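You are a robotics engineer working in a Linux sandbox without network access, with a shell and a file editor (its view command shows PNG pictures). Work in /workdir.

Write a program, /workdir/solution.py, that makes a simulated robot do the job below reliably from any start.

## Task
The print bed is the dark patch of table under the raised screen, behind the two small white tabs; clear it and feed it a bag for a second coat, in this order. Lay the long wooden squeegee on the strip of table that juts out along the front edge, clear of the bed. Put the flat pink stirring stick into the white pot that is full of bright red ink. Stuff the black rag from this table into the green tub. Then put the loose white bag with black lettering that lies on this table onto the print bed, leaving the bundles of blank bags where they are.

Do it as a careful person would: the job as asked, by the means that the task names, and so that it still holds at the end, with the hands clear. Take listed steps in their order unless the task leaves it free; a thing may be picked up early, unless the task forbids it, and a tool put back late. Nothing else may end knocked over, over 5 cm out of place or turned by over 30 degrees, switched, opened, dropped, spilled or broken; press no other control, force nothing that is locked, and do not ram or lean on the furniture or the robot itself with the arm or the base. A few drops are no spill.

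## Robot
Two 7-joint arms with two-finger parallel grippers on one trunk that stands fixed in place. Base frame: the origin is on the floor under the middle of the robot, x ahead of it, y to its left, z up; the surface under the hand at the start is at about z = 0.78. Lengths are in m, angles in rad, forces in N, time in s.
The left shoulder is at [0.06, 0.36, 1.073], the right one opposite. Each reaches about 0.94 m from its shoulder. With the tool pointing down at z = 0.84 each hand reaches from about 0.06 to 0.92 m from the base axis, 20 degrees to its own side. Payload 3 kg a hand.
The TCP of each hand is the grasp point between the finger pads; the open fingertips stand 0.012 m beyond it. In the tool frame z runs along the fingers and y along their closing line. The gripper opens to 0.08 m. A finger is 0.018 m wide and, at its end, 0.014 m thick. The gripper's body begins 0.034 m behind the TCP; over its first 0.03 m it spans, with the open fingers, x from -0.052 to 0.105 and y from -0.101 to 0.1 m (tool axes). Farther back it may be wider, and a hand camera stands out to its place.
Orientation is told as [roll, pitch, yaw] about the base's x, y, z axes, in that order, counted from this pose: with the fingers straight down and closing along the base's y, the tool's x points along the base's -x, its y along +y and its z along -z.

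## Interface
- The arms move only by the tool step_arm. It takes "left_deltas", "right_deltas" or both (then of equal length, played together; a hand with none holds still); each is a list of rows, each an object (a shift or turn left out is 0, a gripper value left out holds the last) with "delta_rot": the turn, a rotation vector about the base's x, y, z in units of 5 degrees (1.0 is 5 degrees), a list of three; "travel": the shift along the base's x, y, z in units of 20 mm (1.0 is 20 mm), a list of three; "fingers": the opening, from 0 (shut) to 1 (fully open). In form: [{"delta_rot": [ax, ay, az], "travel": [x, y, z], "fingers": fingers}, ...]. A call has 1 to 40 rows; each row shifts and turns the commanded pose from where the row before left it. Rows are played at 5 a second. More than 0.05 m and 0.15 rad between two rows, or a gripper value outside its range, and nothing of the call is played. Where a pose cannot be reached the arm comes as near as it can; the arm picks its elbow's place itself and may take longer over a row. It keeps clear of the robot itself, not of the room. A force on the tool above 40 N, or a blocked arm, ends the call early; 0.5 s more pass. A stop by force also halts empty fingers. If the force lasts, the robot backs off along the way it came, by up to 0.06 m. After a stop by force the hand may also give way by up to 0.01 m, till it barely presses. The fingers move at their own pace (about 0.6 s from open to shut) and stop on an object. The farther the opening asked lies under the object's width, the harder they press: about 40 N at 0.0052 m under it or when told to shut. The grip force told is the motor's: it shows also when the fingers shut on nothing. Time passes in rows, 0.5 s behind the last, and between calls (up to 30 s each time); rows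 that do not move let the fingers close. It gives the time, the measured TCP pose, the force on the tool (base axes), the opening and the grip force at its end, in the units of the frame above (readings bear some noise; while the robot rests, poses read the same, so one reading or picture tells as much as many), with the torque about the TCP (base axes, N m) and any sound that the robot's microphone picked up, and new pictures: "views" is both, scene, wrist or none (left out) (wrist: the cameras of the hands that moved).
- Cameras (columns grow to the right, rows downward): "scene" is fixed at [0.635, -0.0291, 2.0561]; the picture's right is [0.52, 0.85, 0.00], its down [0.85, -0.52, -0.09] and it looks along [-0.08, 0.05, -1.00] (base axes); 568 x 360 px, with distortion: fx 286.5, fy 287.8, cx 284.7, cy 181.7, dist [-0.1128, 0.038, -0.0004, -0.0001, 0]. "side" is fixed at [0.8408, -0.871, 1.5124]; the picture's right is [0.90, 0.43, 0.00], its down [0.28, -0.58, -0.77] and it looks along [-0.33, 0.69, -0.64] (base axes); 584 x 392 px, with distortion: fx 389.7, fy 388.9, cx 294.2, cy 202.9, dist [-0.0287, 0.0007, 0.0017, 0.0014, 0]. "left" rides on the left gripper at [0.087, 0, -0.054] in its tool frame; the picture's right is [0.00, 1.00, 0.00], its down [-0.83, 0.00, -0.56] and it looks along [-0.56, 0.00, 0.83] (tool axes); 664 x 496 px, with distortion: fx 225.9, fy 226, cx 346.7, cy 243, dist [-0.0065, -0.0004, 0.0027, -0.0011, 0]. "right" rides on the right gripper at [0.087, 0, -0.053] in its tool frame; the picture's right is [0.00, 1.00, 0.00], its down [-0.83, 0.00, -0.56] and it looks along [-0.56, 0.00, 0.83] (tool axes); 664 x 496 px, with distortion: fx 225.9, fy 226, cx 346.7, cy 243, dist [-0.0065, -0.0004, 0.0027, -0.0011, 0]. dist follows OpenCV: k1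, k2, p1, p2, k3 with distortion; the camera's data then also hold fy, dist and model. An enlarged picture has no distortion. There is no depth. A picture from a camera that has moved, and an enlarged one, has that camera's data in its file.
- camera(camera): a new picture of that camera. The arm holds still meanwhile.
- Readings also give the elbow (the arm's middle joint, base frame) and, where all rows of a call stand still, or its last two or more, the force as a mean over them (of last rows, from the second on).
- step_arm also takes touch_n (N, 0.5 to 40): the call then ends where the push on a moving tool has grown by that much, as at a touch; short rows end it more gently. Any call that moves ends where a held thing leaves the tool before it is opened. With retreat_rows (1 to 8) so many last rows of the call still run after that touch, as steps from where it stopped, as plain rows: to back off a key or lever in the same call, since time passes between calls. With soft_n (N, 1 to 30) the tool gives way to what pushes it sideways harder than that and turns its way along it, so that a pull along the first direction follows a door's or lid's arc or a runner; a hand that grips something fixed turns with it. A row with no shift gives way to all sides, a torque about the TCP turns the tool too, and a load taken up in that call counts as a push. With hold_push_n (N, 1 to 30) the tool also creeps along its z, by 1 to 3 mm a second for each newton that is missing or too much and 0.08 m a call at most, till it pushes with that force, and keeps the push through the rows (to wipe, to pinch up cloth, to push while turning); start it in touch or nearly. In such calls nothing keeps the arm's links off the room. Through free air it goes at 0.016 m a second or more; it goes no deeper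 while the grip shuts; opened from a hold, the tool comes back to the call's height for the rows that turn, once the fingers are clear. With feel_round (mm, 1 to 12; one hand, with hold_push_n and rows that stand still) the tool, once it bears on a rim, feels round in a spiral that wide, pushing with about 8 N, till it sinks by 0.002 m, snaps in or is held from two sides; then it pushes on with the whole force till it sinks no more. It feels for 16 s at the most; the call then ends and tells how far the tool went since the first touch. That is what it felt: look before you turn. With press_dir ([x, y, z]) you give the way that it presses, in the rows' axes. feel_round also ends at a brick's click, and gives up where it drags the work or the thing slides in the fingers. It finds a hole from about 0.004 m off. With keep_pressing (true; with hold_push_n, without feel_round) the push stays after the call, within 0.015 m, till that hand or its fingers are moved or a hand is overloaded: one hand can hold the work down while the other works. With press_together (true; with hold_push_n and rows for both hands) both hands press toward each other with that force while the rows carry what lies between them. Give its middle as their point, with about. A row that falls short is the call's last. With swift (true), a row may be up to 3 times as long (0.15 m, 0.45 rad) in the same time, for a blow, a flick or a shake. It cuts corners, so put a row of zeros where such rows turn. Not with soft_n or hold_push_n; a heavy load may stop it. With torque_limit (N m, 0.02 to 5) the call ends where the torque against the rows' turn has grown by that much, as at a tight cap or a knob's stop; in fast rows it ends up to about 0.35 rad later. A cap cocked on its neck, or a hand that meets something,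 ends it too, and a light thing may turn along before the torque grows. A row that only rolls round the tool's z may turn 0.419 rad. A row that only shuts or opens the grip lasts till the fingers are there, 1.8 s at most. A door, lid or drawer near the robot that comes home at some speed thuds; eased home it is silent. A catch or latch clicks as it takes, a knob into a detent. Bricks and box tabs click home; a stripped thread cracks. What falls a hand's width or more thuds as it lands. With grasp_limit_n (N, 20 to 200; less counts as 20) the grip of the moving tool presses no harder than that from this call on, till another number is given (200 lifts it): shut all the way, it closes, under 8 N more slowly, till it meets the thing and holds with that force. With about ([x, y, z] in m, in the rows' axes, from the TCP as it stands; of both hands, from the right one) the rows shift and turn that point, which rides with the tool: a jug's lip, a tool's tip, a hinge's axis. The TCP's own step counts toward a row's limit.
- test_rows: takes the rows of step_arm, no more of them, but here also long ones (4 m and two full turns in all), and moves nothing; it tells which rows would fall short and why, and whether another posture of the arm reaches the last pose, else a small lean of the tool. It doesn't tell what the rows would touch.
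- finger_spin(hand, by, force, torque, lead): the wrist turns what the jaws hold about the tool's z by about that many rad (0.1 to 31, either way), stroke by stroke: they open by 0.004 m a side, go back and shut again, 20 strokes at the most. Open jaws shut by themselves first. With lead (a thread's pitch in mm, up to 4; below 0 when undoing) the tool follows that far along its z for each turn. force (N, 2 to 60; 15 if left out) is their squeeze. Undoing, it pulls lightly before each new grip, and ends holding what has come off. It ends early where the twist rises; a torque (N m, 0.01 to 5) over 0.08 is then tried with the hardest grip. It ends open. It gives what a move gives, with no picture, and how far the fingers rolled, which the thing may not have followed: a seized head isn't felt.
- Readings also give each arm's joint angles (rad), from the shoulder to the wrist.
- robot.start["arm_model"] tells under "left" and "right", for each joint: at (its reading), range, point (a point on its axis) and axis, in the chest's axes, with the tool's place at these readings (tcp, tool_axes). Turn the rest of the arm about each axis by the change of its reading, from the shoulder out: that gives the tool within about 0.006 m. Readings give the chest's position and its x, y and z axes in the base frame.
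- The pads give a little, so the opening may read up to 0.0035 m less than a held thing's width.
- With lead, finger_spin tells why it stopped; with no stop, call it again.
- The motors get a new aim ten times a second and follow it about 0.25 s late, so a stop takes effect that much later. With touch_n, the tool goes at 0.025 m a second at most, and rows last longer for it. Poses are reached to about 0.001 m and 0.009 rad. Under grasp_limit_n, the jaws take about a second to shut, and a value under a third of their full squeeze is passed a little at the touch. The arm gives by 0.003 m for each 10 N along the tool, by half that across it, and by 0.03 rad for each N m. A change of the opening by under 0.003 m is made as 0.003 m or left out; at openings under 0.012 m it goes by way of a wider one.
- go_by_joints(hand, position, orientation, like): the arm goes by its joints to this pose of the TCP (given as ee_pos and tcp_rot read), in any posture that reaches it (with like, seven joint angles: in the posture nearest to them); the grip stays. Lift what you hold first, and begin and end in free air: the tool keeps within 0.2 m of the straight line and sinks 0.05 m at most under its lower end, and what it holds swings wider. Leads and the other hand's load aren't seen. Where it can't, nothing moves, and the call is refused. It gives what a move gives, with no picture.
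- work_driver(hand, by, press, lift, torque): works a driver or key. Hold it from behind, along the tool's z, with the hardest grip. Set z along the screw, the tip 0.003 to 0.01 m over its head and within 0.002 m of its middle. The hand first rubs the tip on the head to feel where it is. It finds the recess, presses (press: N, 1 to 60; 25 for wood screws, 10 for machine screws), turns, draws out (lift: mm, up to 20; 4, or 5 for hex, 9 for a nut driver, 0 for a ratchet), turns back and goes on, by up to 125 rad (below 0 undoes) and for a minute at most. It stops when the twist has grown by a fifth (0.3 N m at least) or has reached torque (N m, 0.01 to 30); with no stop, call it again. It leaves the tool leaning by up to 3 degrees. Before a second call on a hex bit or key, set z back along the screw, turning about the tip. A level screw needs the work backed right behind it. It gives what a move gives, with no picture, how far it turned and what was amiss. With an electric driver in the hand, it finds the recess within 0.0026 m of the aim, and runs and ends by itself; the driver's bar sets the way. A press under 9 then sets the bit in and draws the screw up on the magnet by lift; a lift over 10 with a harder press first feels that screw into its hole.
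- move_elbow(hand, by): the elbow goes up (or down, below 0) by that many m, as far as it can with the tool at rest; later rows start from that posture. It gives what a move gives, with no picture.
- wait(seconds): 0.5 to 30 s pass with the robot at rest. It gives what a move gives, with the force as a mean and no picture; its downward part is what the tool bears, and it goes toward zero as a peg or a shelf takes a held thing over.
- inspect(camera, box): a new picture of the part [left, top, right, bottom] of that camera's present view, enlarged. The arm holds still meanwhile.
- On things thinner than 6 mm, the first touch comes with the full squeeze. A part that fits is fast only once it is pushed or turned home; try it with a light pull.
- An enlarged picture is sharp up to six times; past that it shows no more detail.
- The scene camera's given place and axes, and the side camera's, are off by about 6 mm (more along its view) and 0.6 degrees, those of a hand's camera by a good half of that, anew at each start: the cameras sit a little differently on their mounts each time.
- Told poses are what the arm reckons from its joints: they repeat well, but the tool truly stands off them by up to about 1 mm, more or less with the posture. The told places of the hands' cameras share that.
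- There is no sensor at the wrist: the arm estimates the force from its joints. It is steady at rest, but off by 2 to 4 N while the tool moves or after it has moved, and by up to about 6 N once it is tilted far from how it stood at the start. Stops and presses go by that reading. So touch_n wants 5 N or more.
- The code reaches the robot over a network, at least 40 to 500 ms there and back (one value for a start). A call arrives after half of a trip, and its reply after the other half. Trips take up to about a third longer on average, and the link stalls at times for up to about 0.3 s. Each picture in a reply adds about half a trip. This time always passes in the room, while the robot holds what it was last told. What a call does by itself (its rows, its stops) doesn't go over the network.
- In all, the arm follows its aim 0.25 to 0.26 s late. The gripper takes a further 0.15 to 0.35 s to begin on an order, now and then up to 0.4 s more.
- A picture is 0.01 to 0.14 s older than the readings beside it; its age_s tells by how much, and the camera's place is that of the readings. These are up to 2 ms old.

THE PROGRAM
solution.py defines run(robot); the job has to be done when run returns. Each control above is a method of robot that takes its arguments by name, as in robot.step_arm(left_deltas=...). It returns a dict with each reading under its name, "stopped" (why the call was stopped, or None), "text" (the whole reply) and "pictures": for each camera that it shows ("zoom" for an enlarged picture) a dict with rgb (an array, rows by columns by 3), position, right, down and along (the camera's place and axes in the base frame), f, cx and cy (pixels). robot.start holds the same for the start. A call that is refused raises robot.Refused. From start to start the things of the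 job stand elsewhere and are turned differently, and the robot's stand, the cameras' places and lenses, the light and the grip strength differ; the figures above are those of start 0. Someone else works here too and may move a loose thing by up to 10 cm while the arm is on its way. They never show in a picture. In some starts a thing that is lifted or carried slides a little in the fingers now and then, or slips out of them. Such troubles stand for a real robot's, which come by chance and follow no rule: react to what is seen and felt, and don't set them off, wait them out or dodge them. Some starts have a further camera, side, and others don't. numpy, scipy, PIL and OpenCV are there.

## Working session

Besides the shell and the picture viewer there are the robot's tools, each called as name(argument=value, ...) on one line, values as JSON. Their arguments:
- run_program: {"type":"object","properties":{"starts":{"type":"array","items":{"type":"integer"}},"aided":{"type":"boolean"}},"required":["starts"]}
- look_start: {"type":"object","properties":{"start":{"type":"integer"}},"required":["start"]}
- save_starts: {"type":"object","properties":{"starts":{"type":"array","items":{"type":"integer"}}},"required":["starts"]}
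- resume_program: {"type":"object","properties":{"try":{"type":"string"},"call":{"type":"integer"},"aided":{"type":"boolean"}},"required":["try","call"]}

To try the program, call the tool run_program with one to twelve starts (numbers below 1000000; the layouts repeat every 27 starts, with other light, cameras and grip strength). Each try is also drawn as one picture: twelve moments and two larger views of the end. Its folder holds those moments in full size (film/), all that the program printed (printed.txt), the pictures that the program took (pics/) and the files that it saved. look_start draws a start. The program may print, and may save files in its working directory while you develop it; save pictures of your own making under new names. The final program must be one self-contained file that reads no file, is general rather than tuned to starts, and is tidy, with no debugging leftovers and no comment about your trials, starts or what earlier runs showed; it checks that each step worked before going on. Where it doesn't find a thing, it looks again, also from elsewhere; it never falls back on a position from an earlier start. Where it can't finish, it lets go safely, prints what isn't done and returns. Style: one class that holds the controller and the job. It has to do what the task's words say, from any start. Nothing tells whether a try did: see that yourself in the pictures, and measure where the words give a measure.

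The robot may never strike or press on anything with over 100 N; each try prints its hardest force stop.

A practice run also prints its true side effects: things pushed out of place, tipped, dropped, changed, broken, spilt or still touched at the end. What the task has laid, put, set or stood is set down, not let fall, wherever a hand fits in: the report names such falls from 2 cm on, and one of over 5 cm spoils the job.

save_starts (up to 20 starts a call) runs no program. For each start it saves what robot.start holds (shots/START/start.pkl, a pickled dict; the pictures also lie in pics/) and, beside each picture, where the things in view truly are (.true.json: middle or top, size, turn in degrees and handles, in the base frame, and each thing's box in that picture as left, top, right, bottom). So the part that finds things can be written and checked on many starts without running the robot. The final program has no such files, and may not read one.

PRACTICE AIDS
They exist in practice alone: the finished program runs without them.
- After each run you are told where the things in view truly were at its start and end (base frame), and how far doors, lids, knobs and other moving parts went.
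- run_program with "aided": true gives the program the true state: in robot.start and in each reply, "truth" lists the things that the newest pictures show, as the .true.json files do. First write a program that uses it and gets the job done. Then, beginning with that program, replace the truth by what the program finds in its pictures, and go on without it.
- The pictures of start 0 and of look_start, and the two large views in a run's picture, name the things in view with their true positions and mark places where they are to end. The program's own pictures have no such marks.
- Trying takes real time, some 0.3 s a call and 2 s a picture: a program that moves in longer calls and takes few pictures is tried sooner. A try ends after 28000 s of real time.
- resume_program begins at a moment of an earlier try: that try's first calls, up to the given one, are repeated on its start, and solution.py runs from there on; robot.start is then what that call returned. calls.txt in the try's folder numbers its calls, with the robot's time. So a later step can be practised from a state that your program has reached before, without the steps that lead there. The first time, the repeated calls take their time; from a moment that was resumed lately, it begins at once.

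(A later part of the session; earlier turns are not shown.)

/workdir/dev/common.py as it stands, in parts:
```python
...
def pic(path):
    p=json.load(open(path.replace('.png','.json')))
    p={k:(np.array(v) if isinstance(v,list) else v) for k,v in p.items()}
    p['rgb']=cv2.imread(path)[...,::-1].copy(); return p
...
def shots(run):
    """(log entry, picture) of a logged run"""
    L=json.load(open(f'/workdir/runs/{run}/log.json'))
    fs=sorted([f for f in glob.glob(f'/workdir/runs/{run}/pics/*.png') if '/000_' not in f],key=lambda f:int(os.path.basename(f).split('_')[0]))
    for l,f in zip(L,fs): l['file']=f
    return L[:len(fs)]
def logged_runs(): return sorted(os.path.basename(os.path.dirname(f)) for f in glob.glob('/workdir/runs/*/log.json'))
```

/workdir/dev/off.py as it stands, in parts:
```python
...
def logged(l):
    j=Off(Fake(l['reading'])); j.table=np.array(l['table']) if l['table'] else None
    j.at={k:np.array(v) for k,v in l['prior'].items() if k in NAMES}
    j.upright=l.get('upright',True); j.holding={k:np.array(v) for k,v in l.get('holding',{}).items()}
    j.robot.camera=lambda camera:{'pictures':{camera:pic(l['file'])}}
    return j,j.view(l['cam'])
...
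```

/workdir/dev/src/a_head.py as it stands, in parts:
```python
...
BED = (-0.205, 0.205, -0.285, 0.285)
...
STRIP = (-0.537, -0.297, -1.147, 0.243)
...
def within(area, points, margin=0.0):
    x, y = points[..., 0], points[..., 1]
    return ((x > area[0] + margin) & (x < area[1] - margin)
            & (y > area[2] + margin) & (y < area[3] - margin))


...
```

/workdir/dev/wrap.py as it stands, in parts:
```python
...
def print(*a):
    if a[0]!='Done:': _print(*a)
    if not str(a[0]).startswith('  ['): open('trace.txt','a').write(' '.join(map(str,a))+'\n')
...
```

```bash
cd /workdir; sed -n 300,600p dev/src/e_job.py; cat dev/wrap.py; cat dev/x7.py; cat dev/mk.py; cat dev/ed.py; cat dev/s1.py
```

```text
    def pot_stick(self):
        self.seek("pot", "tub")
        if "stick" not in self.at:
            if self.stick_is_in_pot(self.look_over(self.nearer_hand("pot"), "pot")):
                return True
            self.seek("stick")
        hand, grasp, _ = self.approach("stick", self.plan_stick, STICK_OPENING, 0.05)
        self.move(hand, raised(grasp, 0.02))
        if self.feel(hand, raised(grasp, -0.008)) > 0.022:
            raise Setback("the fingers met something beside the stick")
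        self.move(hand, raised(self.pose(hand), 0.0007))
        self.at["stick"] = self.squared_stick(self.pose(hand))
        in_hand = self.take(hand, "stick", self.stick_points(), 0.012, 0.034)
        holds_wide_end = self.width(hand) > 0.023
        if holds_wide_end != (self.free_end(in_hand) < 0):
            in_hand = in_hand @ turn("z", PI)
        self.move(hand, raised(self.pose(hand), 0.06), step=0.02)
        self.check_hold(hand, 0.008)
        self.lower_into_pot(hand, in_hand)
        self.release(hand, 0.06)
        self.move(hand, self.pose(hand) @ shift(z=-0.06), step=0.02)
        view = self.view(hand)
        self.move(hand, drawn_in(hand, raised(self.pose(hand), 0.06)))
        return self.note(view, "pot") and self.stick_is_in_pot(view)

    # ------------------------------------------------------------------ the rag

    @staticmethod
    def rag_points():
        return grid(spread(0.06, 3), spread(0.06, 3), -0.055)

    def stuff_options(self, hand):
        """(cost, pose) with the fingers in the tub's mouth, as deep as the hand lets them."""
        x, y = self.at["tub"][:2, 3]
        choices = grid(np.arange(0, 2 * PI, PI / 12), np.arange(0, 41, 8) * DEG)
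        poses = np.array([tool(x, y, TABLE_Z + TUB[2], yaw, lean) for yaw, lean in choices])
        body = carried(poses, HAND_POINTS)
        over_rim = np.hypot(body[..., 0] - x, body[..., 1] - y) < TUB[0] + 0.05
        depth = np.where(over_rim, body[..., 2], np.inf).min(1) - TABLE_Z - TUB[2] - 0.007
        poses[:, 2, 3] -= depth
        room = self.room(hand, poses, skip=["tub"])
        cost = 0.5 * np.maximum(strain(hand, poses), strain(hand, raised(poses, 0.12))) - 25 * depth
        cost += 0.05 * np.abs(to_polar(hand, poses)[:, 3]) + 10 * np.maximum(0.03 - room, 0)
        return [(cost[i], poses[i]) for i in np.argsort(cost)
                if np.isfinite(cost[i]) and room[i] > 0.004]

    def plan_rag(self):
        """The rag is pinched up in its middle, best so that its long side is gathered."""
        holds = [(0.3 * abs(np.cos(yaw)) + 0.01 * abs(lean) + 10 * np.hypot(x, y),
                  tool(x, y, FINGERTIP + 0.004, yaw, lean * DEG))
                 for yaw, lean, (x, y) in product(np.arange(0, 2 * PI, PI / 4), (0, 15, 28),
                                                  grid(spread(0.025, 3), spread(0.02, 3)))]
        stuffing = {hand: self.stuff_options(hand) for hand in SIDE}
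        options = [(cost + more, hand, grasp, raised(pose, 0.12))
                   for cost, hand, grasp in self.grasp_options("rag", holds)
                   for more, pose in stuffing[hand][:3]]
        return self.choose("rag", options, self.rag_points(), 0.12)

    def over_tub(self, hand):
        """Brings the hand above the tub as it now stands; gives the pose inside it."""
        for _ in range(6):
            for _, inside in self.stuff_options(hand)[:8]:
                if self.can_follow(hand, raised(inside, 0.12), inside):
                    break
            else:
                raise Setback("the hand cannot be brought to the tub")
            tub = self.at["tub"]
            self.look_over(hand, "tub", raised(inside, 0.12))
            if gap(tub, self.at["tub"])[0] < 0.008:
                inside = shift(*(self.at["tub"] - tub)[:3, 3]) @ inside
                self.travel(hand, raised(inside, 0.095))
                return inside
        raise Setback("the tub is not seen in the same place twice")

    def tuck_in(self, hand, way):
        """Pinches the rag where it hangs from the rim, on that side, and draws it off."""
        aside = shift(*0.04 * way)
        for _, inside in self.stuff_options(hand):
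            near = aside @ inside
            if (abs(inside[:3, 1] @ way) < 0.4 and self.room(hand, near[None], skip=["tub"])[0] > 0
                    and self.can_follow(hand, raised(inside, 0.08), raised(near, 0.05), near)):
                self.travel(hand, raised(inside, 0.08), opening=0.04)
                self.move(hand, raised(near, 0.05))
                self.feel(hand, near, force=7.0)
                self.fingers(hand, 0)
                self.play(hand, [shift(*-0.05 * way) @ self.pose(hand)], 0.008, 0.03)
                self.fingers(hand, 0.02, 0.04, 0.04, 0.04)
                self.move(hand, raised(self.pose(hand), 0.07), step=0.015)
                return

    def rag_is_in_tub(self, hand):
        """Whether the rag lies in the tub; what has caught on the rim is tucked in first."""
        ways = np.c_[circle(1, 48), np.zeros(48)]
        for tucks_left in (2, 1, 0):
            view, middle = self.look_over(hand, "tub"), self.at["tub"][:3, 3] + (0, 0, TUB[2])
            covered = np.min([np.multiply(*sample(view, "black", middle + (TUB[0] + out) * ways))
                              for out in (-0.007, -0.002, 0.003)], 0) > 0.5
            if covered.sum() < 2 or not tucks_left:
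                break
            self.tuck_in(hand, ways[np.argmax(ways @ (covered @ ways))])
        hollow = middle + grid(spread(0.03, 7), spread(0.03, 7), -TUB[2] / 2)
        return covered.sum() < 6 and np.multiply(*sample(view, "black", hollow)).mean() > 0.2

    def stuff_rag(self):
        self.seek("pot", "tub")
        if "rag" not in self.at:
            if self.rag_is_in_tub(self.nearer_hand("tub")):
                return True
            self.seek("rag")
        hand, grasp, _ = self.approach("rag", self.plan_rag, OPEN, 0.07)
        self.move(hand, raised(grasp, 0.03))
        self.feel(hand, raised(grasp, -0.01))
        self.fingers(hand, 0)
        self.take(hand, "rag", self.rag_points(), 0.0008, 0.03)
        self.move(hand, drawn_in(hand, raised(self.pose(hand), 0.12)), step=0.02)
        self.check_hold(hand, 0.0008)
        inside = self.over_tub(hand)
        self.check_hold(hand, 0.0008)
        self.feel(hand, inside, force=8.0)
        self.release(hand, 0.05)
        self.move(hand, raised(self.pose(hand), 0.07), step=0.015)
        return self.rag_is_in_tub(hand)

    # ------------------------------------------------------------------ the bag

    def bag_place(self):
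        """The bag's (x, y, yaw) on the table, and that which it is to have."""
        place = place_of(relative(self.table, self.at["bag"]))
        return place, np.array([0.003, 0, place[2] + wrap(PI - 2 * place[2]) / 2])

    def bag_is_within(self, distance, angle):
        x, y, yaw = np.subtract(*self.bag_place())
        return np.hypot(x, y) < distance and abs(yaw) < angle

    def bag_grips(self):
        """(spot, opening, step between the hand's yaws) to press on, all well off the wet print.

        Shut fingertips tow the bag like a trailer; open ones also hold its heading.
        """
        front = -BAG[0] / 2
        grips = [((front + 0.045, y), 0.0, PI / 6) for y in (-0.135, -0.075, 0.075, 0.135)]
        grips += [((front + 0.115, y), 0.0, PI / 6) for y in spread(0.125, 5)]
        grips += [((front + 0.115, y), OPEN, PI) for y in spread(0.06, 3)]
        grips += [((front + 0.09, y), OPEN, PI / 6) for y in spread(0.12, 2)]
        if self.bag_is_within(0.08, 12 * DEG):
            grips += [((-front - 0.1, y), OPEN, PI / 6) for y in spread(0.12, 3)]
        return grips

    def stroke_options(self):
        """(cost, hand, grip, lean, course, costs along it); the bag is led wide of the tabs."""
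        start, goal = self.bag_place()
        edges = np.vstack([grid(-BAG[0] / 2, spread(BAG[1] / 2 + 0.025, 2), 0.06),
                           grid(BAG[0] * np.array([-0.25, 0, 0.5]), spread(BAG[1] / 2, 2), 0.06)])
        tabs = np.array([self.block(*TAB_ROW)])
        options, blocks = [], np.vstack([self.blocks(), tabs])
        for grip in self.bag_grips():
            spot, opening, _ = grip
            if opening:
                courses, costs = slide_course(start, goal, spot)
            else:
                courses, costs = tow_courses(start, goal + (LANE, 0, 0), spot)
            bags = self.table @ frames(courses.reshape(-1, 3), 0).reshape(*courses.shape[:2], 4, 4)
            tips = carried(bags, np.array([(*spot, 0)]))[..., 0, :]
            slope = (self.draped(tips) - tips)[..., 2]
            trouble = (2 * np.maximum(-clearance(carried(bags, edges), blocks).min(-1), 0)
                       + 20 * np.maximum(slope - (0 if opening else 0.012), 0))
            x, y, yaw = np.moveaxis(courses - goal, -1, 0)
            costs += (np.hypot(x - LANE * ramp(y, 0, 0.1), 0.4 * yaw) + 0.4 * np.abs(y)
                      + np.maximum(y - 0.46, 0) + np.maximum.accumulate(trouble, 1)
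                      + 0.01 * (spot[0] > 0))
            barred = clearance(tips, tabs) < 0.03 + opening / 2
            for hand, (lean, reach) in product(SIDE, ((0, 0.785), (12, 0.825), (24, 0.855))):
                beyond = np.linalg.norm((tips - SHOULDER[hand])[..., :2], axis=-1) > reach
                total = np.where((barred | beyond).cumsum(1) > 0, np.inf, costs + lean ** 2 / 9000)
                best = np.argmin(total.min(1))
                if total[best].min() < total[best, 0] - 0.005:
                    options.append((total.min(), hand, grip, lean * DEG, bags[best], total[best]))
        return cheapest(options)

    def plan_stroke(self):
        """The hand, where it presses, and the (opening, poses) with which it gains the most."""
        strokes = []
        for _, hand, (spot, opening, step), lean, course, costs in self.stroke_options()[:20]:
            for yaw in np.arange(0, 2 * PI, step):
                poses = course @ touching(*spot, yaw, lean)
                tension = np.maximum.accumulate(strain(hand, poses))
                if np.isfinite(tension[1]):
                    blocked = (self.room(hand, poses, opening=opening) < 0.003).cumsum() > 0
                    total = np.where(blocked, np.inf, costs + 0.004 * tension)
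                    if total.min() < total[0] - 0.005:
                        strokes.append((total.min() + 0.02 * self.misgivings(poses[0]), hand, opening,
                                        poses[:np.argmin(total) + 1]))
        for _, hand, opening, poses in cheapest(strokes)[:12]:
            if self.can_follow(hand, drawn_in(hand, raised(poses[0], 0.16)), *poses[::4], poses[-1]):
                return hand, poses[0], (opening, poses)
        return None

    def draw_bag(self):
        """One stroke with the fingertips pressed on the bag; gives the hand that made it."""
        hand, press, (opening, stroke) = self.approach("bag", self.plan_stroke, OPEN, 0.16)
        self.move(hand, raised(press, 0.06), opening=opening)
        if self.feel(hand, raised(press, -0.008)) > 0.055:
            raise Setback("the fingertips did not come down on the bag")
        start = self.pose(hand)
        errors = np.linspace(1, 0, len(stroke))[:, None] * (start - stroke[0])[:3, 3]
        stops = [shift(*error[:2], start[2, 3] - pose[2, 3]) @ pose
                 for pose, error in zip(stroke, errors)]
        self.play(hand, stops[1:], 0.02, 0.08, hold_push_n=8 if opening else 5, press_dir=[0, 0, -1])
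        moved = self.pose(hand) @ relative(start, self.at["bag"])
        self.at["bag"] = frame(*place_of(moved), TABLE_Z)
        self.move(hand, raised(self.pose(hand), 0.06), step=0.02)
        return hand

    def feed_bag(self):
        """Slides the bag onto the bed under the fingertips, so that it stays flat and unsmeared."""
        self.seek("bag", "pot", "tub")
        while self.strokes_left and not self.bag_is_within(0.015, 3 * DEG):
            self.strokes_left -= 1
            hand = self.draw_bag()
            if self.bag_is_within(0.03, 6 * DEG) or not self.strokes_left:
                self.look_over(hand, "bag")
        return self.bag_is_within(0.035, 7 * DEG)

    # ------------------------------------------------------------------ the job

    def review(self):
        """Looks over the table once more and puts right what has been moved since."""
        self.park()
        known = dict(self.at)
        self.glance("scene", ("squeegee", "bag"))
        for name, pose in known.items():
            if self.at[name] is not pose:
                self.at[name] = pose
                self.look_over(self.nearer_hand(name), name)
        return self.lay_squeegee() and self.feed_bag()

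    def persist(self, what, step, name):
        """Tries a step till it is seen to be done; after a setback its thing is sought anew."""
        for _ in range(8):
            self.aim = None
            try:
                if step():
                    return True
            except Setback as setback:
                print(f"{what}: {setback}")
                if self.aim is not None:
                    self.failed_aims.append(self.aim)
                self.withdraw()
                self.at.pop(name, None)
        return False

    def withdraw(self):
        for _ in range(3):
            try:
                return self.let_go()
            except Setback as setback:
                print(f"taking the hands clear: {setback}")

    def work(self):
        steps = [("finding the things", self.take_stock, None),
                 ("laying the squeegee on the front strip", self.lay_squeegee, "squeegee"),
                 ("putting the stick into the red ink", self.pot_stick, "stick"),
                 ("stuffing the rag into the green tub", self.stuff_rag, "rag"),
                 ("putting the bag onto the print bed", self.feed_bag, "bag"),
                 ("checking that all has stayed in place", self.review, "squeegee")]
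        while steps and self.persist(*steps[0]):
            print("Done:", steps.pop(0)[0])
        self.withdraw()
        for what, _, _ in steps:
            print("Not done:", what)


def run(robot):
    PrintBedJob(robot).work()


import json, time, sys, traceback
NAMES={'squeegee':'long squeegee','stick':'pink ink stirrer','rag':'black rag','pot':'red ink pot','tub':'green tub','bag':'freshly printed carrier bag'}
def _r(x,n=3): return np.round(x,n).tolist()
class Wrap(PrintBedJob):
    def __init__(s,robot):
        super().__init__(robot); s.log=[]; s.T={}; s.now={}; s.upd(); s.tt=time.time(); s.n=0; s.cpu=0; s.mark=time.process_time(); s.worst=0
    def upd(s):
        for x in s.reading.get('truth',[]) or []: s.T[x['name']]=x
    def say(s,*a):
        line='  [%d %.0fs %ds] '%(s.n,s.reading['t'],time.time()-s.tt)+' '.join(map(str,a))
        open('trace.txt','a').write(line+'\n')
        if any(k in line for k in ('STOP','FAILED','NOT SEEN','SOUND','BIG','thought','REFUSED')): print(line[:260])
    def call(s,control,**a):
        dt=time.process_time()-s.mark; s.cpu+=dt
        if dt>9: s.say('thought %.1fs before'%dt,control)
        try: r=super().call(control,**a)
        except Setback as e: s.say('REFUSED',e); raise
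        finally: s.n+=1; s.mark=time.process_time()
        if control=='go_by_joints': s.say('joints',a['hand'],r[a['hand']+'_joint angles'])
        s.upd()
        if r.get('stopped') and 'as much as was asked' not in r['stopped']: s.say('STOP',r['stopped'][:160])
        if control=='test_rows' and 'fall short' in r['text']: s.say('TEST',r['text'][:150])
        if control=='step_arm':
            for key in ('sound','thud','click','heard'):
                i=r['text'].find(key)
                if i>=0: s.say('SOUND',r['text'][max(0,i-20):i+100].replace('\n',' | ')); break
        if control=='camera':
            s.now={x['name']:x for x in r.get('truth',[]) or []}
            who=[f.name for f in traceback.extract_stack() if f.filename==traceback.extract_stack()[-1].filename][3:-1]
            s.log.append(dict(cam=a['camera'],what='/'.join(who),n=s.n,truth=r.get('truth',[]),all=dict(s.T),upright=bool(s.upright),holding={k:v.tolist() for k,v in s.holding.items()},reading={k:v for k,v in s.reading.items() if k.startswith(('left_','right_'))},prior={k:v.tolist() for k,v in s.at.items()},table=None if s.table is None else s.table.tolist()))
            json.dump(s.log,open('log.json','w'),default=lambda o:o.tolist())
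            s.mark=time.process_time()
        return r
    def true(s,name):
        x=s.T.get(NAMES[name])
        if x is None: return None
        if name=='bag':
            C=np.array(x['own_corners']); m=(C[1]+C[2])/2; u=(C[0]+C[3])/2-m; c=C.mean(0)
            return frame(c[0],c[1],np.arctan2(u[1],u[0]),TABLE_Z)
        return frame(*x['centre'][:2],x['yaw']*DEG if name in('squeegee','stick') else 0,TABLE_Z)
    def note(s,view,name,trust=0.0,tolerance=0.0):
        old=s.at.get(name); ok=super().note(view,name,trust,tolerance); new=s.at.get(name)
        if tolerance and new is old: return ok
        txt=''
        if ok:
            if old is not None: txt+=' moved %.3f %.0f'%(gap(old,new)[0],gap(old,new)[1]/DEG)+(' BIG' if gap(old,new)[0]>0.03 else '')
            t=s.true(name)
            if t is not None:
                a=wrap(yaw_of(new)-yaw_of(t))/DEG
                txt+=' err %s'%_r((new-t)[:2,3])+(' %.1f'%a if name in('squeegee','stick','bag') else '')
            if name=='bag': txt+=' at %s'%_r(s.bag_place()[0]*(1,1,1/DEG))
            if name=='squeegee': txt+=' up' if s.upright else ' lying'
        s.say('note#%d'%len(s.log),s.log[-1]['cam'],name,'' if ok else 'NOT SEEN',txt)
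        return ok
    def move(s,hand,*stops,**k):
        try: super().move(hand,*stops,**k)
        except Setback:
            d=gap(s.pose(hand),stops[-1]); s.say('MOVE FAILED',hand,'%.3f %.3f'%d,'goal',_r(to_polar(hand,stops[-1])),'span',_r(arm_shape(hand,stops[-1])[1]),'q',s.reading[hand+'_joint angles'],s.reading['text'][:400].replace('\n',' | ')); raise
        d=gap(s.pose(hand),stops[-1])
        if d[0]>0.005 or d[1]>0.04: s.say('move off',hand,'%.3f %.3f'%d,'span',_r(arm_shape(hand,stops[-1])[1]))
    def feel(s,hand,goal,force=6.0):
        r=super().feel(hand,goal,force); s.say('feel short %.4f z %.4f'%(r,s.pose(hand)[2,3]),'F',s.reading[hand+'_force']); return r
    def approach(s,name,plan,opening,hover):
        def p():
            t=time.process_time(); c=plan()
            if c:
                e=c[2] if name!='bag' else c[2][1][-1]
                txt=''
                if name=='bag': txt='spot %s open %.2f len %.2f lean %.0f'%(_r(relative(s.at['bag'],c[1])[:2,3]),c[2][0],gap(c[1],e)[0],np.arccos(-c[1][2,2])/DEG)
                s.say('plan',name,c[0],_r(to_polar(c[0],c[1])[[0,3]],2),'->',_r(to_polar(c[0],e)[[0,3]],2),txt,'%.1fs'%(time.process_time()-t))
            return c
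        return super().approach(name,p,opening,hover)
    def take(s,hand,name,*a):
        try: return super().take(hand,name,*a)
        finally: s.say('take',name,s.width(hand),_r(s.pose(hand)[2,3],4))
    def stick_in_hand(s,view,hand,in_hand):
        r=super().stick_in_hand(view,hand,in_hand); x=s.T.get(NAMES['stick'])
        s.say('stick in hand changed %.3f %.2f'%gap(r,in_hand),'' if x is None else 'err %s (was %s) tilt %s vs %.0f'%(_r((s.pose(hand)@r@shift(z=.0035))[:3,3]-x['centre']),_r((s.pose(hand)@in_hand@shift(z=.0035))[:3,3]-x['centre']),x['tilt'],np.arccos(abs((s.pose(hand)@r)[2,2]))/DEG))
        return r
    def stick_is_in_pot(s,view):
        r=super().stick_is_in_pot(view); s.say('stick in pot?',r); return r
    def rag_is_in_tub(s,hand):
        r=super().rag_is_in_tub(hand); x=s.T.get(NAMES['rag']); s.say('rag in tub?',r,x and (x['centre'],x['top_z'])); return r
    def take_stock(s):
        r=super().take_stock(); b=s.T.get('print bed')
        s.say('table',_r(place_of(s.table)*(1,1,1/DEG)),b and (b['top'][:2],b['yaw']+90),'corr',_r(place_of(s.scene_correction)))
        return r
_print=print
def print(*a):
    if a[0]!='Done:': _print(*a)
    if not str(a[0]).startswith('  ['): open('trace.txt','a').write(' '.join(map(str,a))+'\n')
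def run(robot):
    j=Wrap(robot)
    try: j.work()
    finally: print('real %.0fs, cpu %.0fs, calls %d, pictures %d, t %.0f'%(time.time()-j.tt,j.cpu,j.n,len(j.log),j.reading['t']))
def body(j):
    h='right'
    def show(tag):
        j.view(h); x=j.now.get(NAMES['squeegee'])
        rel=None if x is None else _r(np.linalg.inv(j.pose(h))@(*x['centre'],1),4)[:3]
        print(tag,'t',j.reading['t'],'w',j.width(h),'z',_r(j.pose(h)[2,3],4),rel,x and (x['tilt'],x['foot_top_z']),j.reading[h+'_joint angles'])
    j.note(j.view(h),'squeegee')
    def plan():
        o=[g for g in j.grasp_options('squeegee',j.squeegee_holds()) if g[1]==h]
        return h,o[0][2],None
    _,g,_=PrintBedJob.approach(j,'squeegee',plan,OPEN,.08)
    j.move(h,raised(g,.025)); j.feel(h,raised(g,-.008)); j.take(h,'squeegee',j.squeegee_points(False),.05,.07); show('held')
    home=raised(j.pose(h),.035); j.move(h,home,step=.012)
    pol=to_polar(h,home); print(_r(pol))
    for k,yaw in enumerate((-1.96,pol[3],0.3)):
        far=from_polar(h,np.array([[.62,.55,pol[2],yaw,pol[4],pol[5]]]))[0]
        j.travel(h,far); show('far')
        j.travel(h,home); show('home')
"""mk.py run logindex body.py : builds solution.py = program + wrapper + state of that log entry + body(j)"""
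import sys,json,os
run,i,body=sys.argv[1],int(sys.argv[2]),sys.argv[3]
l=json.load(open(f'/workdir/runs/{run}/log.json'))[i-1]
open('/tmp/state.py','w').write(f'''
def run(robot):
    j=Wrap(robot); j.table=np.array({l['table']}); j.at={{k:np.array(v) for k,v in {l['prior']}.items()}}
    j.upright={l['upright']}; j.holding={{k:np.array(v) for k,v in {l['holding']}.items()}}; j.dipped={'stick' not in l['prior']}
    try: body(j)
    finally: print('real %.0fs, calls %d'%(time.time()-j.tt,j.n))
''')
os.system(f'/workdir/dev/build.sh dev/wrap.py /tmp/state.py {body}')
print('log entry',i,'is call',l['n'],l['what'])
A,B,C,D,E=['/workdir/dev/src/%s.py'%x for x in ('a_head','b_sight','c_motion','d_look','e_job')]
def sub(f,a,b,n=1):
    s=open(f).read(); assert s.count(a)>=1,(f,a)
    if n: assert s.count(a)==n,(f,a,s.count(a))
    open(f,'w').write(s.replace(a,b))
"""s1.py what cols width run:i,i,.. ... -> logged pictures with the true (green) and found (red) outline"""
from off import *
what,cols,W=sys.argv[1],int(sys.argv[2]),int(sys.argv[3]); ims=[]
for arg in sys.argv[4:]:
    run,idx=arg.split(':'); L=shots(run)
    for i in eval('['+idx+']'):
        l=L[i-1]; j,v=logged(l); p=pic(l['file'])
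        K=np.array([[p['f'],0,p['cx']],[0,p.get('fy',p['f']),p['cy']],[0,0,1]]); im=cv2.undistort(p['rgb'],K,np.array(p['dist'],float))
        lay=j.draped if what=='bag' else np.asarray
        def draw(pose,look,c):
            for u in project(v,lay(carried(pose,look['points']))): cv2.circle(im,(int(u[0]),int(u[1])),2,c,-1)
        try: draw(truth(l,what)[0],SHAPES[what][0],(0,255,0))
        except KeyError: pass
        f=j.find(v,what); txt='none'
        if f:
            draw(f[1],f[0],(255,0,0)); m,s=likeness(v,f[0],f[1][None],lay); txt='q%.2f s%.2f'%(quality(m,s)[0],s[0])
        cv2.putText(im,'%s #%d %s %s'%(run[4:],i,l['what'][-22:],txt),(5,22),0,0.7,(255,255,0),2)
        ims.append(cv2.resize(im,(W,W*3//4),interpolation=cv2.INTER_AREA))
while len(ims)%cols: ims.append(ims[0]*0)
save('/workdir/out/m.png',np.vstack([np.hstack(ims[i:i+cols]) for i in range(0,len(ims),cols)]))
```

```bash
cd /workdir; ls runs | tail -15; ls runs/029*/ runs/029*/pics; cat runs/029*/trace.txt | head -40; cat dev/off.py; sed -n 1,80p dev/common.py
```

```text
026_start46
026_start47
026_start51
027_start43
028_start49
028_start50
028_start52
028_start54
028_start55
028_start56
028_start57
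028_start61
028_start66
028_start67
029_start67
runs/029_start67/:
calls.txt
film
film.png
log.json
pics
printed.txt
solution.py
trace.txt

runs/029_start67/pics:
047_right.json
047_right.png
048_right.json
048_right.png
052_right.json
052_right.png
056_right.json
056_right.png
059_right.json
059_right.png
062_right.json
062_right.png
065_right.json
065_right.png
068_right.json
068_right.png
071_right.json
071_right.png
074_right.json
074_right.png
077_right.json
077_right.png
080_right.json
080_right.png
  [1 89s 1s] note#1 right squeegee   moved 0.013 1 err [-0.001, -0.003] 0.4 lying
  [4 94s 7s] note#2 right squeegee   moved 0.002 0 err [-0.003, -0.002] 0.4 lying
  [6 99s 12s] joints right [-0.56, -0.126, 0.009, 2.8, -0.052, 0.511, 1.021]
  [7 99s 13s] note#3 right squeegee NOT SEEN 
  [10 103s 18s] note#4 right squeegee   moved 0.000 0 err [-0.002, -0.002] 0.4 lying
  [12 107s 23s] note#5 right squeegee NOT SEEN 
  [15 111s 28s] note#6 right squeegee   moved 0.000 0 err [-0.002, -0.002] 0.3 lying
  [17 115s 33s] note#7 right squeegee NOT SEEN 
  [20 119s 38s] note#8 right squeegee   moved 0.001 0 err [-0.002, -0.001] 0.3 lying
  [22 122s 42s] note#9 right squeegee NOT SEEN 
  [25 126s 47s] note#10 right squeegee   moved 0.000 0 err [-0.003, -0.002] 0.2 lying
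  [27 130s 51s] note#11 right squeegee NOT SEEN 
real 52s, calls 27
import sys,time,json,os; sys.path.insert(0,'/workdir/dev')
from common import *
for f in ('a_head','b_sight','c_motion','d_look','e_job'): exec(compile(open(f'/workdir/dev/src/{f}.py').read(),f,'exec')) if f in('a_head','b_sight') else None
exec(compile(''.join(open(f'/workdir/dev/src/{f}.py').read() for f in ('c_motion','d_look','e_job')),'cls','exec'))
NAMES={'squeegee':'long squeegee','stick':'pink ink stirrer','rag':'black rag','pot':'red ink pot','tub':'green tub','bag':'freshly printed carrier bag'}
def true_frame(x,name,tab):
    if name=='bag':
        C=np.array(x['own_corners']); m=(C[1]+C[2])/2; u=(C[0]+C[3])/2-m; c=C.mean(0)
        return frame(c[0],c[1],np.arctan2(u[1],u[0]),TABLE_Z)
    if name=='rag': return frame(*x['centre'][:2],yaw_of(tab),TABLE_Z)
    return frame(*x['centre'][:2],x['yaw']*DEG if name in('squeegee','stick') else 0,TABLE_Z)
class Fake:
    class Refused(Exception): pass
    def __init__(s,start): s.start=start
    def test_rows(s,**a): return {'text':'ok'}
class Off(PrintBedJob):
    """teleporting robot for planner tests"""
    def put(s,hand,pose):
        s.reading[hand+'_ee_pos']=pose[:3,3]; s.reading[hand+'_tcp_rot']=Rotation.from_matrix((pose@DOWN)[:3,:3]).as_euler('xyz')
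    def unwind(s,hand): pass
    def play(s,hand,stops,*a,**k): s.put(hand,stops[-1]); return True
def layout(n):
    d,T=load(n); o,R=tframe(T); j=Off(Fake(d)); j.table=frame(*o,np.arctan2(R[1,0],R[0,0]),TABLE_Z)
    for k,v in NAMES.items(): j.at[k]=true_frame(T[v],k,j.table)
    j.upright=T[NAMES['squeegee']]['tilt']<45
    for h in SIDE: j.put(h,j.rest_pose(h))
    return j
def logged(l):
    j=Off(Fake(l['reading'])); j.table=np.array(l['table']) if l['table'] else None
    j.at={k:np.array(v) for k,v in l['prior'].items() if k in NAMES}
    j.upright=l.get('upright',True); j.holding={k:np.array(v) for k,v in l.get('holding',{}).items()}
    j.robot.camera=lambda camera:{'pictures':{camera:pic(l['file'])}}
    return j,j.view(l['cam'])
def truth(l,name):
    T=dict(l['all']); T.update({x['name']:x for x in l['truth']}); x=T[NAMES[name]]
    return true_frame(x,name,np.array(l['table'])),x
import pickle, json, numpy as np, cv2
def load(s):
    d=pickle.load(open(f'/workdir/shots/{s}/start.pkl','rb'))
    t=json.load(open(f'/workdir/shots/{s}/pics/000_scene.true.json'))['things']
    T={x['name']:x for x in t}
    for c in ['left','right','side']:
        try:
            for x in json.load(open(f'/workdir/shots/{s}/pics/000_{c}.true.json'))['things']:
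                T.setdefault(x['name'],x)
        except FileNotFoundError: pass
    return d,T
def proj(p,P):
    P=np.asarray(P,float)-np.asarray(p['position'])
    x=P@np.asarray(p['right']);y=P@np.asarray(p['down']);z=P@np.asarray(p['along'])
    z=np.where(z>1e-3,z,np.nan)
    x=x/z;y=y/z
    k=p.get('dist')
    if k is not None:
        r2=x*x+y*y
        r=1+k[0]*r2+k[1]*r2*r2+k[4]*r2**3
        x,y=x*r+2*k[2]*x*y+k[3]*(r2+2*x*x), y*r+k[2]*(r2+2*y*y)+2*k[3]*x*y
    return np.stack([p['cx']+p['f']*x,p['cy']+p.get('fy',p['f'])*y],-1)
def ortho(p,z=0.78,x0=0.0,x1=1.3,y0=-1.3,y1=1.1,res=0.002):
    # image: up = +x, left = +y
    xs=np.arange(x1,x0,-res);ys=np.arange(y1,y0,-res)
    X,Y=np.meshgrid(xs,ys,indexing='ij')
    uv=proj(p,np.stack([X,Y,np.full_like(X,z)],-1)).astype(np.float32)
    uv=np.nan_to_num(uv,nan=-1)
    return cv2.remap(np.ascontiguousarray(p['rgb']),uv[...,0],uv[...,1],cv2.INTER_CUBIC)
def save(n,im): cv2.imwrite(n,np.ascontiguousarray(im[...,::-1]))
def tframe(T):
    b=T['print bed']; a=np.radians(b['yaw']+90)
    R=np.array([[np.cos(a),-np.sin(a)],[np.sin(a),np.cos(a)]])
    return np.array(b['top'][:2]),R
def ortho_t(p,o,R,z=0.78,x0=-0.7,x1=0.5,y0=-1.25,y1=1.1,res=0.0015,interp=cv2.INTER_CUBIC):
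    xs=np.arange(x1,x0,-res);ys=np.arange(y1,y0,-res)
    X,Y=np.meshgrid(xs,ys,indexing='ij')
    P=np.stack([X,Y],-1)@R.T+o
    uv=proj(p,np.concatenate([P,np.full(X.shape+(1,),z)],-1)).astype(np.float32)
    uv=np.nan_to_num(uv,nan=-1)
    h,w=p['rgb'].shape[:2]
    ok=(uv[...,0]>=0)&(uv[...,0]<w-1)&(uv[...,1]>=0)&(uv[...,1]<h-1)
    return cv2.remap(np.ascontiguousarray(p['rgb']),uv[...,0],uv[...,1],interp),ok
def ray(p,u,v):
    pts=np.array([[[u,v]]],float)
    K=np.array([[p['f'],0,p['cx']],[0,p.get('fy',p['f']),p['cy']],[0,0,1]])
    x,y=cv2.undistortPoints(pts,K,np.asarray(p.get('dist',np.zeros(5)),float))[0,0]
    return np.asarray(p['along'])+x*np.asarray(p['right'])+y*np.asarray(p['down'])
def tri(obs):
    A=np.zeros((3,3));b=np.zeros(3)
    for p,u,v in obs:
        r=ray(p,u,v);r/=np.linalg.norm(r);M=np.eye(3)-np.outer(r,r);A+=M;b+=M@p['position']
    return np.linalg.solve(A,b)
def pk(run,n): return pickle.load(open(f'/workdir/runs/{run}/p_{n}.pkl','rb'))[0]
def pic(path):
    p=json.load(open(path.replace('.png','.json')))
    p={k:(np.array(v) if isinstance(v,list) else v) for k,v in p.items()}
    p['rgb']=cv2.imread(path)[...,::-1].copy(); return p
import glob, os
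def shots(run):
    """(log entry, picture) of a logged run"""
    L=json.load(open(f'/workdir/runs/{run}/log.json'))
    fs=sorted([f for f in glob.glob(f'/workdir/runs/{run}/pics/*.png') if '/000_' not in f],key=lambda f:int(os.path.basename(f).split('_')[0]))
    for l,f in zip(L,fs): l['file']=f
    return L[:len(fs)]
def logged_runs(): return sorted(os.path.basename(os.path.dirname(f)) for f in glob.glob('/workdir/runs/*/log.json'))
```

```bash
cd /workdir/dev; cat > l1.py <<'EOF'
from off import *
for run in sys.argv[1:]:
    L=shots(run)
    if run.startswith('029'):
        fs=sorted(glob.glob(f'/workdir/runs/{run}/pics/*.png'))[1:]
        for l,f in zip(L,fs): l['file']=f
    print(run)
    for i,l in enumerate(L):
        if l['table'] is None or l['cam']=='scene': continue
        p=pic(l['file']); j,v=logged(l)
        K=np.array([[p['f'],0,p['cx']],[0,p.get('fy',p['f']),p['cy']],[0,0,1]]); im=cv2.undistort(np.float32(p['rgb']),K,np.array(p['dist'],float))
        logs=np.log(cv2.GaussianBlur(im,(0,0),.7)+4); light,red,blue=logs.mean(-1),logs[...,0]-logs[...,1],logs[...,2]-logs[...,1]
        brown=(v['seen']>.9)&(np.abs(red-.13)<.08)&(np.abs(blue+.19)<.08)
        ref=np.percentile(light[brown],30) if brown.sum()>1000 else np.median(light)
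        rows,cols=np.indices(light.shape)
        sp=np.dstack([cols,rows,np.ones_like(rows)])@np.linalg.inv(v['matrix']@j.table[:,[0,1,3]]).T
        sp=sp[...,:2]/np.maximum(sp[...,2:],1e-6)
        bed=within(BED,sp,.02)&(v['seen']>.9); st=within(STRIP,sp,.02)&(v['seen']>.9)
        f=lambda m:'%6d %.2f'%(m.sum(),np.median(light[m])) if m.sum()>200 else '     -     '
        print(i+1,l['cam'][:1],'z %.2f'%p['position'][2],'ref %.2f'%ref,'brown',f(brown),'bed',f(bed&brown),'strip',f(st),'mean %.2f'%np.log(im[v['seen']>.9].mean()),l['what'][-30:])
EOF
python l1.py 029_start67 028_start67 028_start55
```

```text
029_start67
1 r z 1.11 ref 4.16 brown  39157 4.28 bed   2569 4.23 strip  66543 4.35 mean 4.50 
2 r z 1.11 ref 4.14 brown  69327 4.25 bed  10353 4.21 strip  91739 4.27 mean 4.61 look_over/glance/view
3 r z 0.94 ref 4.65 brown  23859 4.70 bed      -      strip 110367 4.43 mean 4.67 glance/view
4 r z 1.11 ref 4.14 brown  68860 4.24 bed  10069 4.20 strip  91127 4.26 mean 4.61 look_over/glance/view
5 r z 0.94 ref 4.62 brown  23781 4.67 bed      -      strip 109588 4.39 mean 4.64 glance/view
6 r z 1.11 ref 4.18 brown  69053 4.28 bed  10126 4.25 strip  91339 4.30 mean 4.65 look_over/glance/view
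7 r z 0.93 ref 4.71 brown  23619 4.76 bed      -      strip 110071 4.49 mean 4.73 glance/view
8 r z 1.11 ref 4.24 brown  68916 4.35 bed   9992 4.31 strip  91201 4.36 mean 4.71 look_over/glance/view
9 r z 0.94 ref 4.67 brown  23877 4.71 bed      -      strip 110243 4.44 mean 4.68 glance/view
10 r z 1.11 ref 4.16 brown  69594 4.26 bed  10351 4.22 strip  91737 4.28 mean 4.62 look_over/glance/view
11 r z 0.93 ref 4.61 brown  23806 4.66 bed      -      strip 110014 4.38 mean 4.63 glance/view
028_start67
4 r z 1.35 ref 4.11 brown  72181 4.20 bed  17674 4.15 strip  52063 4.33 mean 4.60 stock/take_stock/overlook/view
5 r z 1.18 ref 3.77 brown  85511 3.89 bed  40604 3.88 strip   2872 3.89 mean 4.49 approach/look_over/glance/view
6 r z 1.01 ref 4.04 brown 118619 4.13 bed  78131 4.08 strip      -      mean 4.73 /approach/approach/glance/view
8 r z 1.11 ref 4.25 brown  38952 4.37 bed   2541 4.31 strip  66495 4.44 mean 4.59 squeegee/look_over/glance/view
9 r z 1.04 ref 4.06 brown 154340 4.12 bed 108328 4.13 strip    870 4.25 mean 4.15 approach/look_over/glance/view
10 r z 0.94 ref 4.09 brown 209044 4.17 bed 168497 4.17 strip      -      mean 4.10 /approach/approach/glance/view
11 r z 1.03 ref 4.20 brown  37828 4.27 bed      -      strip  52980 4.26 mean 4.53 into_pot/look_over/glance/view
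12 r z 0.89 ref 4.19 brown  50464 4.26 bed      -      strip  86126 4.36 mean 4.55 pot_stick/lower_into_pot/view
13 r z 0.94 ref 4.14 brown  55868 4.21 bed      -      strip  77174 4.24 mean 4.54 pot_stick/view
14 r z 1.03 ref 3.95 brown 129369 4.01 bed  69121 4.06 strip  21978 3.92 mean 3.97 approach/look_over/glance/view
15 r z 0.92 ref 4.11 brown  96391 4.17 bed  65914 4.18 strip   3363 4.14 mean 4.19 /approach/approach/glance/view
16 r z 1.04 ref 4.01 brown 102876 4.08 bed  26909 4.08 strip  67720 4.10 mean 4.09 over_tub/look_over/glance/view
17 r z 1.13 ref 4.11 brown  94445 4.18 bed  38798 4.19 strip  47425 4.19 mean 4.28 s_in_tub/look_over/glance/view
18 l z 1.26 ref 4.05 brown  46635 4.11 bed  15291 4.12 strip  13135 4.02 mean 4.90 approach/look_over/glance/view
19 l z 1.01 ref 4.21 brown  35200 4.28 bed   3308 4.24 strip   8777 4.22 mean 5.08 /approach/approach/glance/view
20 r z 1.40 ref 3.89 brown  44608 3.95 bed  18940 3.93 strip   6725 4.03 mean 4.66 approach/look_over/glance/view
21 r z 1.01 ref 3.96 brown  79469 4.02 bed  35203 3.97 strip  15562 4.10 mean 4.86 /approach/approach/glance/view
22 r z 1.39 ref 3.98 brown  36086 4.11 bed      -      strip  11649 4.05 mean 4.83 feed_bag/look_over/glance/view
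028_start55
4 r z 1.35 ref 4.14 brown  75459 4.24 bed  17609 4.22 strip  51316 4.35 mean 4.63 stock/take_stock/overlook/view
5 r z 1.11 ref 4.13 brown 134140 4.21 bed  61347 4.21 strip  35488 4.28 mean 4.34 approach/look_over/glance/view
6 r z 0.98 ref 4.12 brown 168277 4.19 bed  94660 4.25 strip  33263 4.17 mean 4.43 /approach/approach/glance/view
8 r z 1.18 ref 4.33 brown  39464 4.45 bed  10921 4.33 strip  47171 4.44 mean 4.78 squeegee/look_over/glance/view
9 l z 1.04 ref 3.99 brown 122914 4.04 bed  78240 4.01 strip      -      mean 4.44 approach/look_over/glance/view
10 l z 0.93 ref 4.06 brown 126579 4.12 bed  94405 4.10 strip      -      mean 4.24 /approach/approach/glance/view
11 l z 1.04 ref 3.91 brown  37078 4.00 bed      -      strip  35034 4.00 mean 4.49 into_pot/look_over/glance/view
12 l z 0.90 ref 4.04 brown  30161 4.09 bed      -      strip  90546 3.99 mean 4.43 pot_stick/lower_into_pot/view
13 l z 0.95 ref 3.98 brown  44841 4.06 bed      -      strip  63433 4.09 mean 4.55 pot_stick/view
14 r z 1.03 ref 4.07 brown 145270 4.14 bed  71634 4.19 strip  21227 4.13 mean 4.10 approach/look_over/glance/view
15 r z 0.92 ref 4.13 brown 107399 4.19 bed  70338 4.20 strip   3365 4.16 mean 4.21 /approach/approach/glance/view
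16 r z 1.04 ref 4.13 brown  66891 4.19 bed   4492 4.27 strip  96679 4.19 mean 4.30 over_tub/look_over/glance/view
17 r z 1.04 ref 4.30 brown 101797 4.37 bed  25759 4.40 strip 111137 4.34 mean 4.32 over_tub/look_over/glance/view
18 r z 1.13 ref 4.23 brown  94635 4.28 bed  29022 4.28 strip  90049 4.39 mean 4.43 s_in_tub/look_over/glance/view
19 l z 1.26 ref 4.03 brown  45881 4.10 bed  15348 4.13 strip  13169 3.95 mean 4.96 approach/look_over/glance/view
20 l z 1.01 ref 4.12 brown  30597 4.18 bed   2405 4.19 strip   9984 4.07 mean 5.06 /approach/approach/glance/view
21 r z 1.39 ref 4.00 brown  52201 4.06 bed  20419 4.05 strip  10390 4.15 mean 4.82 approach/look_over/glance/view
22 r z 1.01 ref 4.09 brown  57349 4.17 bed  25746 4.12 strip   4075 4.23 mean 5.05 /approach/approach/glance/view
23 r z 1.39 ref 4.14 brown  38882 4.25 bed      -      strip  11535 4.23 mean 4.95 feed_bag/look_over/glance/view
```

View /workdir/runs/029_start67/pics/056_right.png

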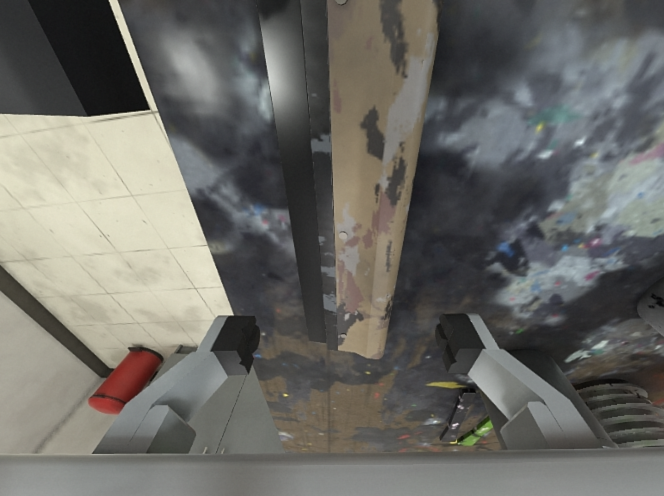

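```bash
cd /workdir/dev; cat > l2.py <<'EOF'
from off import *
rows=[]
for run in logged_runs():
    if run[:3] not in ('021','022','026','028'): continue
    L=shots(run); first={}; ds=[]
    for i,l in enumerate(L):
        if l['cam']=='scene': continue
        p=pic(l['file']); j,v=logged(l)
        K=np.array([[p['f'],0,p['cx']],[0,p.get('fy',p['f']),p['cy']],[0,0,1]]); im=cv2.undistort(np.float32(p['rgb']),K,np.array(p['dist'],float))
        logs=np.log(cv2.GaussianBlur(im,(0,0),.7)+4); light,red,blue=logs.mean(-1),logs[...,0]-logs[...,1],logs[...,2]-logs[...,1]
        brown=(v['seen']>.9)&(np.abs(red-.13)<.08)&(np.abs(blue+.19)<.08)
        ref=np.percentile(light[brown],30) if brown.sum()>1000 else np.median(light)
        first.setdefault(l['cam'],ref); ds.append((ref-first[l['cam']],i+1,ref))
    print(run,{k:round(float(x),2) for k,x in first.items()},'min %.2f #%d (%.2f)'%min(ds),'max %.2f #%d (%.2f)'%max(ds),'med %.2f'%np.median([d[0] for d in ds]))
EOF
python l2.py
```

```text
021_start10 {'left': 3.83, 'right': 3.71} min -0.22 #10 (3.61) max 0.16 #11 (3.99) med 0.00
021_start11 {'left': 4.07, 'right': 4.14} min -0.34 #12 (3.73) max 0.23 #20 (4.30) med -0.05
021_start21 {'left': 3.97, 'right': 4.08} min -0.36 #23 (3.73) max 0.21 #18 (4.17) med -0.04
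021_start26 {'left': 4.19, 'right': 4.22} min -0.25 #5 (3.97) max 0.17 #19 (4.36) med -0.11
022_start31 {'left': 3.95, 'right': 4.21} min -0.26 #11 (3.96) max 0.22 #21 (4.17) med -0.06
022_start32 {'left': 4.2, 'right': 4.23} min -0.35 #15 (3.87) max 0.11 #20 (4.31) med -0.12
022_start33 {'left': 4.06, 'right': 4.15} min -0.34 #16 (3.82) max 0.15 #20 (4.22) med -0.09
022_start35 {'left': 4.02, 'right': 4.35} min -0.36 #21 (4.00) max 0.17 #19 (4.18) med -0.14
022_start36 {'left': 3.98, 'right': 4.2} min -0.37 #5 (3.83) max 0.24 #24 (4.22) med -0.19
022_start40 {'left': 4.12, 'right': 4.19} min -0.32 #13 (3.88) max 0.03 #22 (4.15) med -0.14
026_start41 {'left': 3.95, 'right': 4.26} min -0.37 #5 (3.90) max 0.18 #18 (4.13) med -0.17
026_start42 {'left': 3.95, 'right': 4.14} min -0.41 #5 (3.73) max 0.19 #19 (4.14) med -0.05
026_start43 {'left': 4.08, 'right': 4.03} min -0.33 #34 (3.69) max 0.22 #33 (4.30) med -0.07
026_start44 {'left': 4.07, 'right': 4.19} min -0.44 #11 (3.75) max 0.28 #20 (4.36) med -0.13
026_start45 {'left': 3.94, 'right': 4.29} min -0.33 #25 (3.96) max 0.27 #9 (4.56) med -0.09
026_start46 {'left': 4.16, 'right': 4.21} min -0.40 #24 (3.81) max 0.01 #14 (4.22) med -0.15
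026_start47 {'left': 3.93, 'right': 4.24} min -0.39 #24 (3.84) max 0.21 #28 (4.14) med -0.20
026_start51 {'left': 4.23, 'right': 4.21} min -0.49 #26 (3.73) max 0.00 #3 (4.21) med -0.18
028_start49 {'left': 4.07, 'right': 4.17} min -0.37 #32 (3.81) max 0.09 #29 (4.16) med -0.12
028_start50 {'left': 3.92, 'right': 4.16} min -0.42 #5 (3.74) max 0.15 #20 (4.07) med -0.14
028_start52 {'left': 3.87, 'right': 4.16} min -0.48 #14 (3.68) max 0.07 #19 (3.94) med -0.11
028_start54 {'left': 3.76, 'right': 3.9} min -0.20 #15 (3.70) max 0.15 #8 (4.04) med -0.04
028_start55 {'left': 3.96, 'right': 4.22} min -0.23 #21 (4.00) max 0.16 #20 (4.12) med 0.00
028_start56 {'left': 4.11, 'right': 4.47} min -0.47 #20 (4.00) max 0.02 #8 (4.13) med -0.20
028_start57 {'left': 3.74, 'right': 3.89} min -0.26 #6 (3.63) max 0.11 #9 (4.00) med -0.10
028_start61 {'left': 4.06, 'right': 4.19} min -0.45 #21 (3.74) max 0.09 #27 (4.14) med -0.13
028_start66 {'left': 3.79, 'right': 4.29} min -0.26 #9 (4.03) max 0.21 #18 (4.00) med -0.12
028_start67 {'left': 4.03, 'right': 4.21} min -0.43 #5 (3.77) max 0.18 #19 (4.21) med -0.10
```

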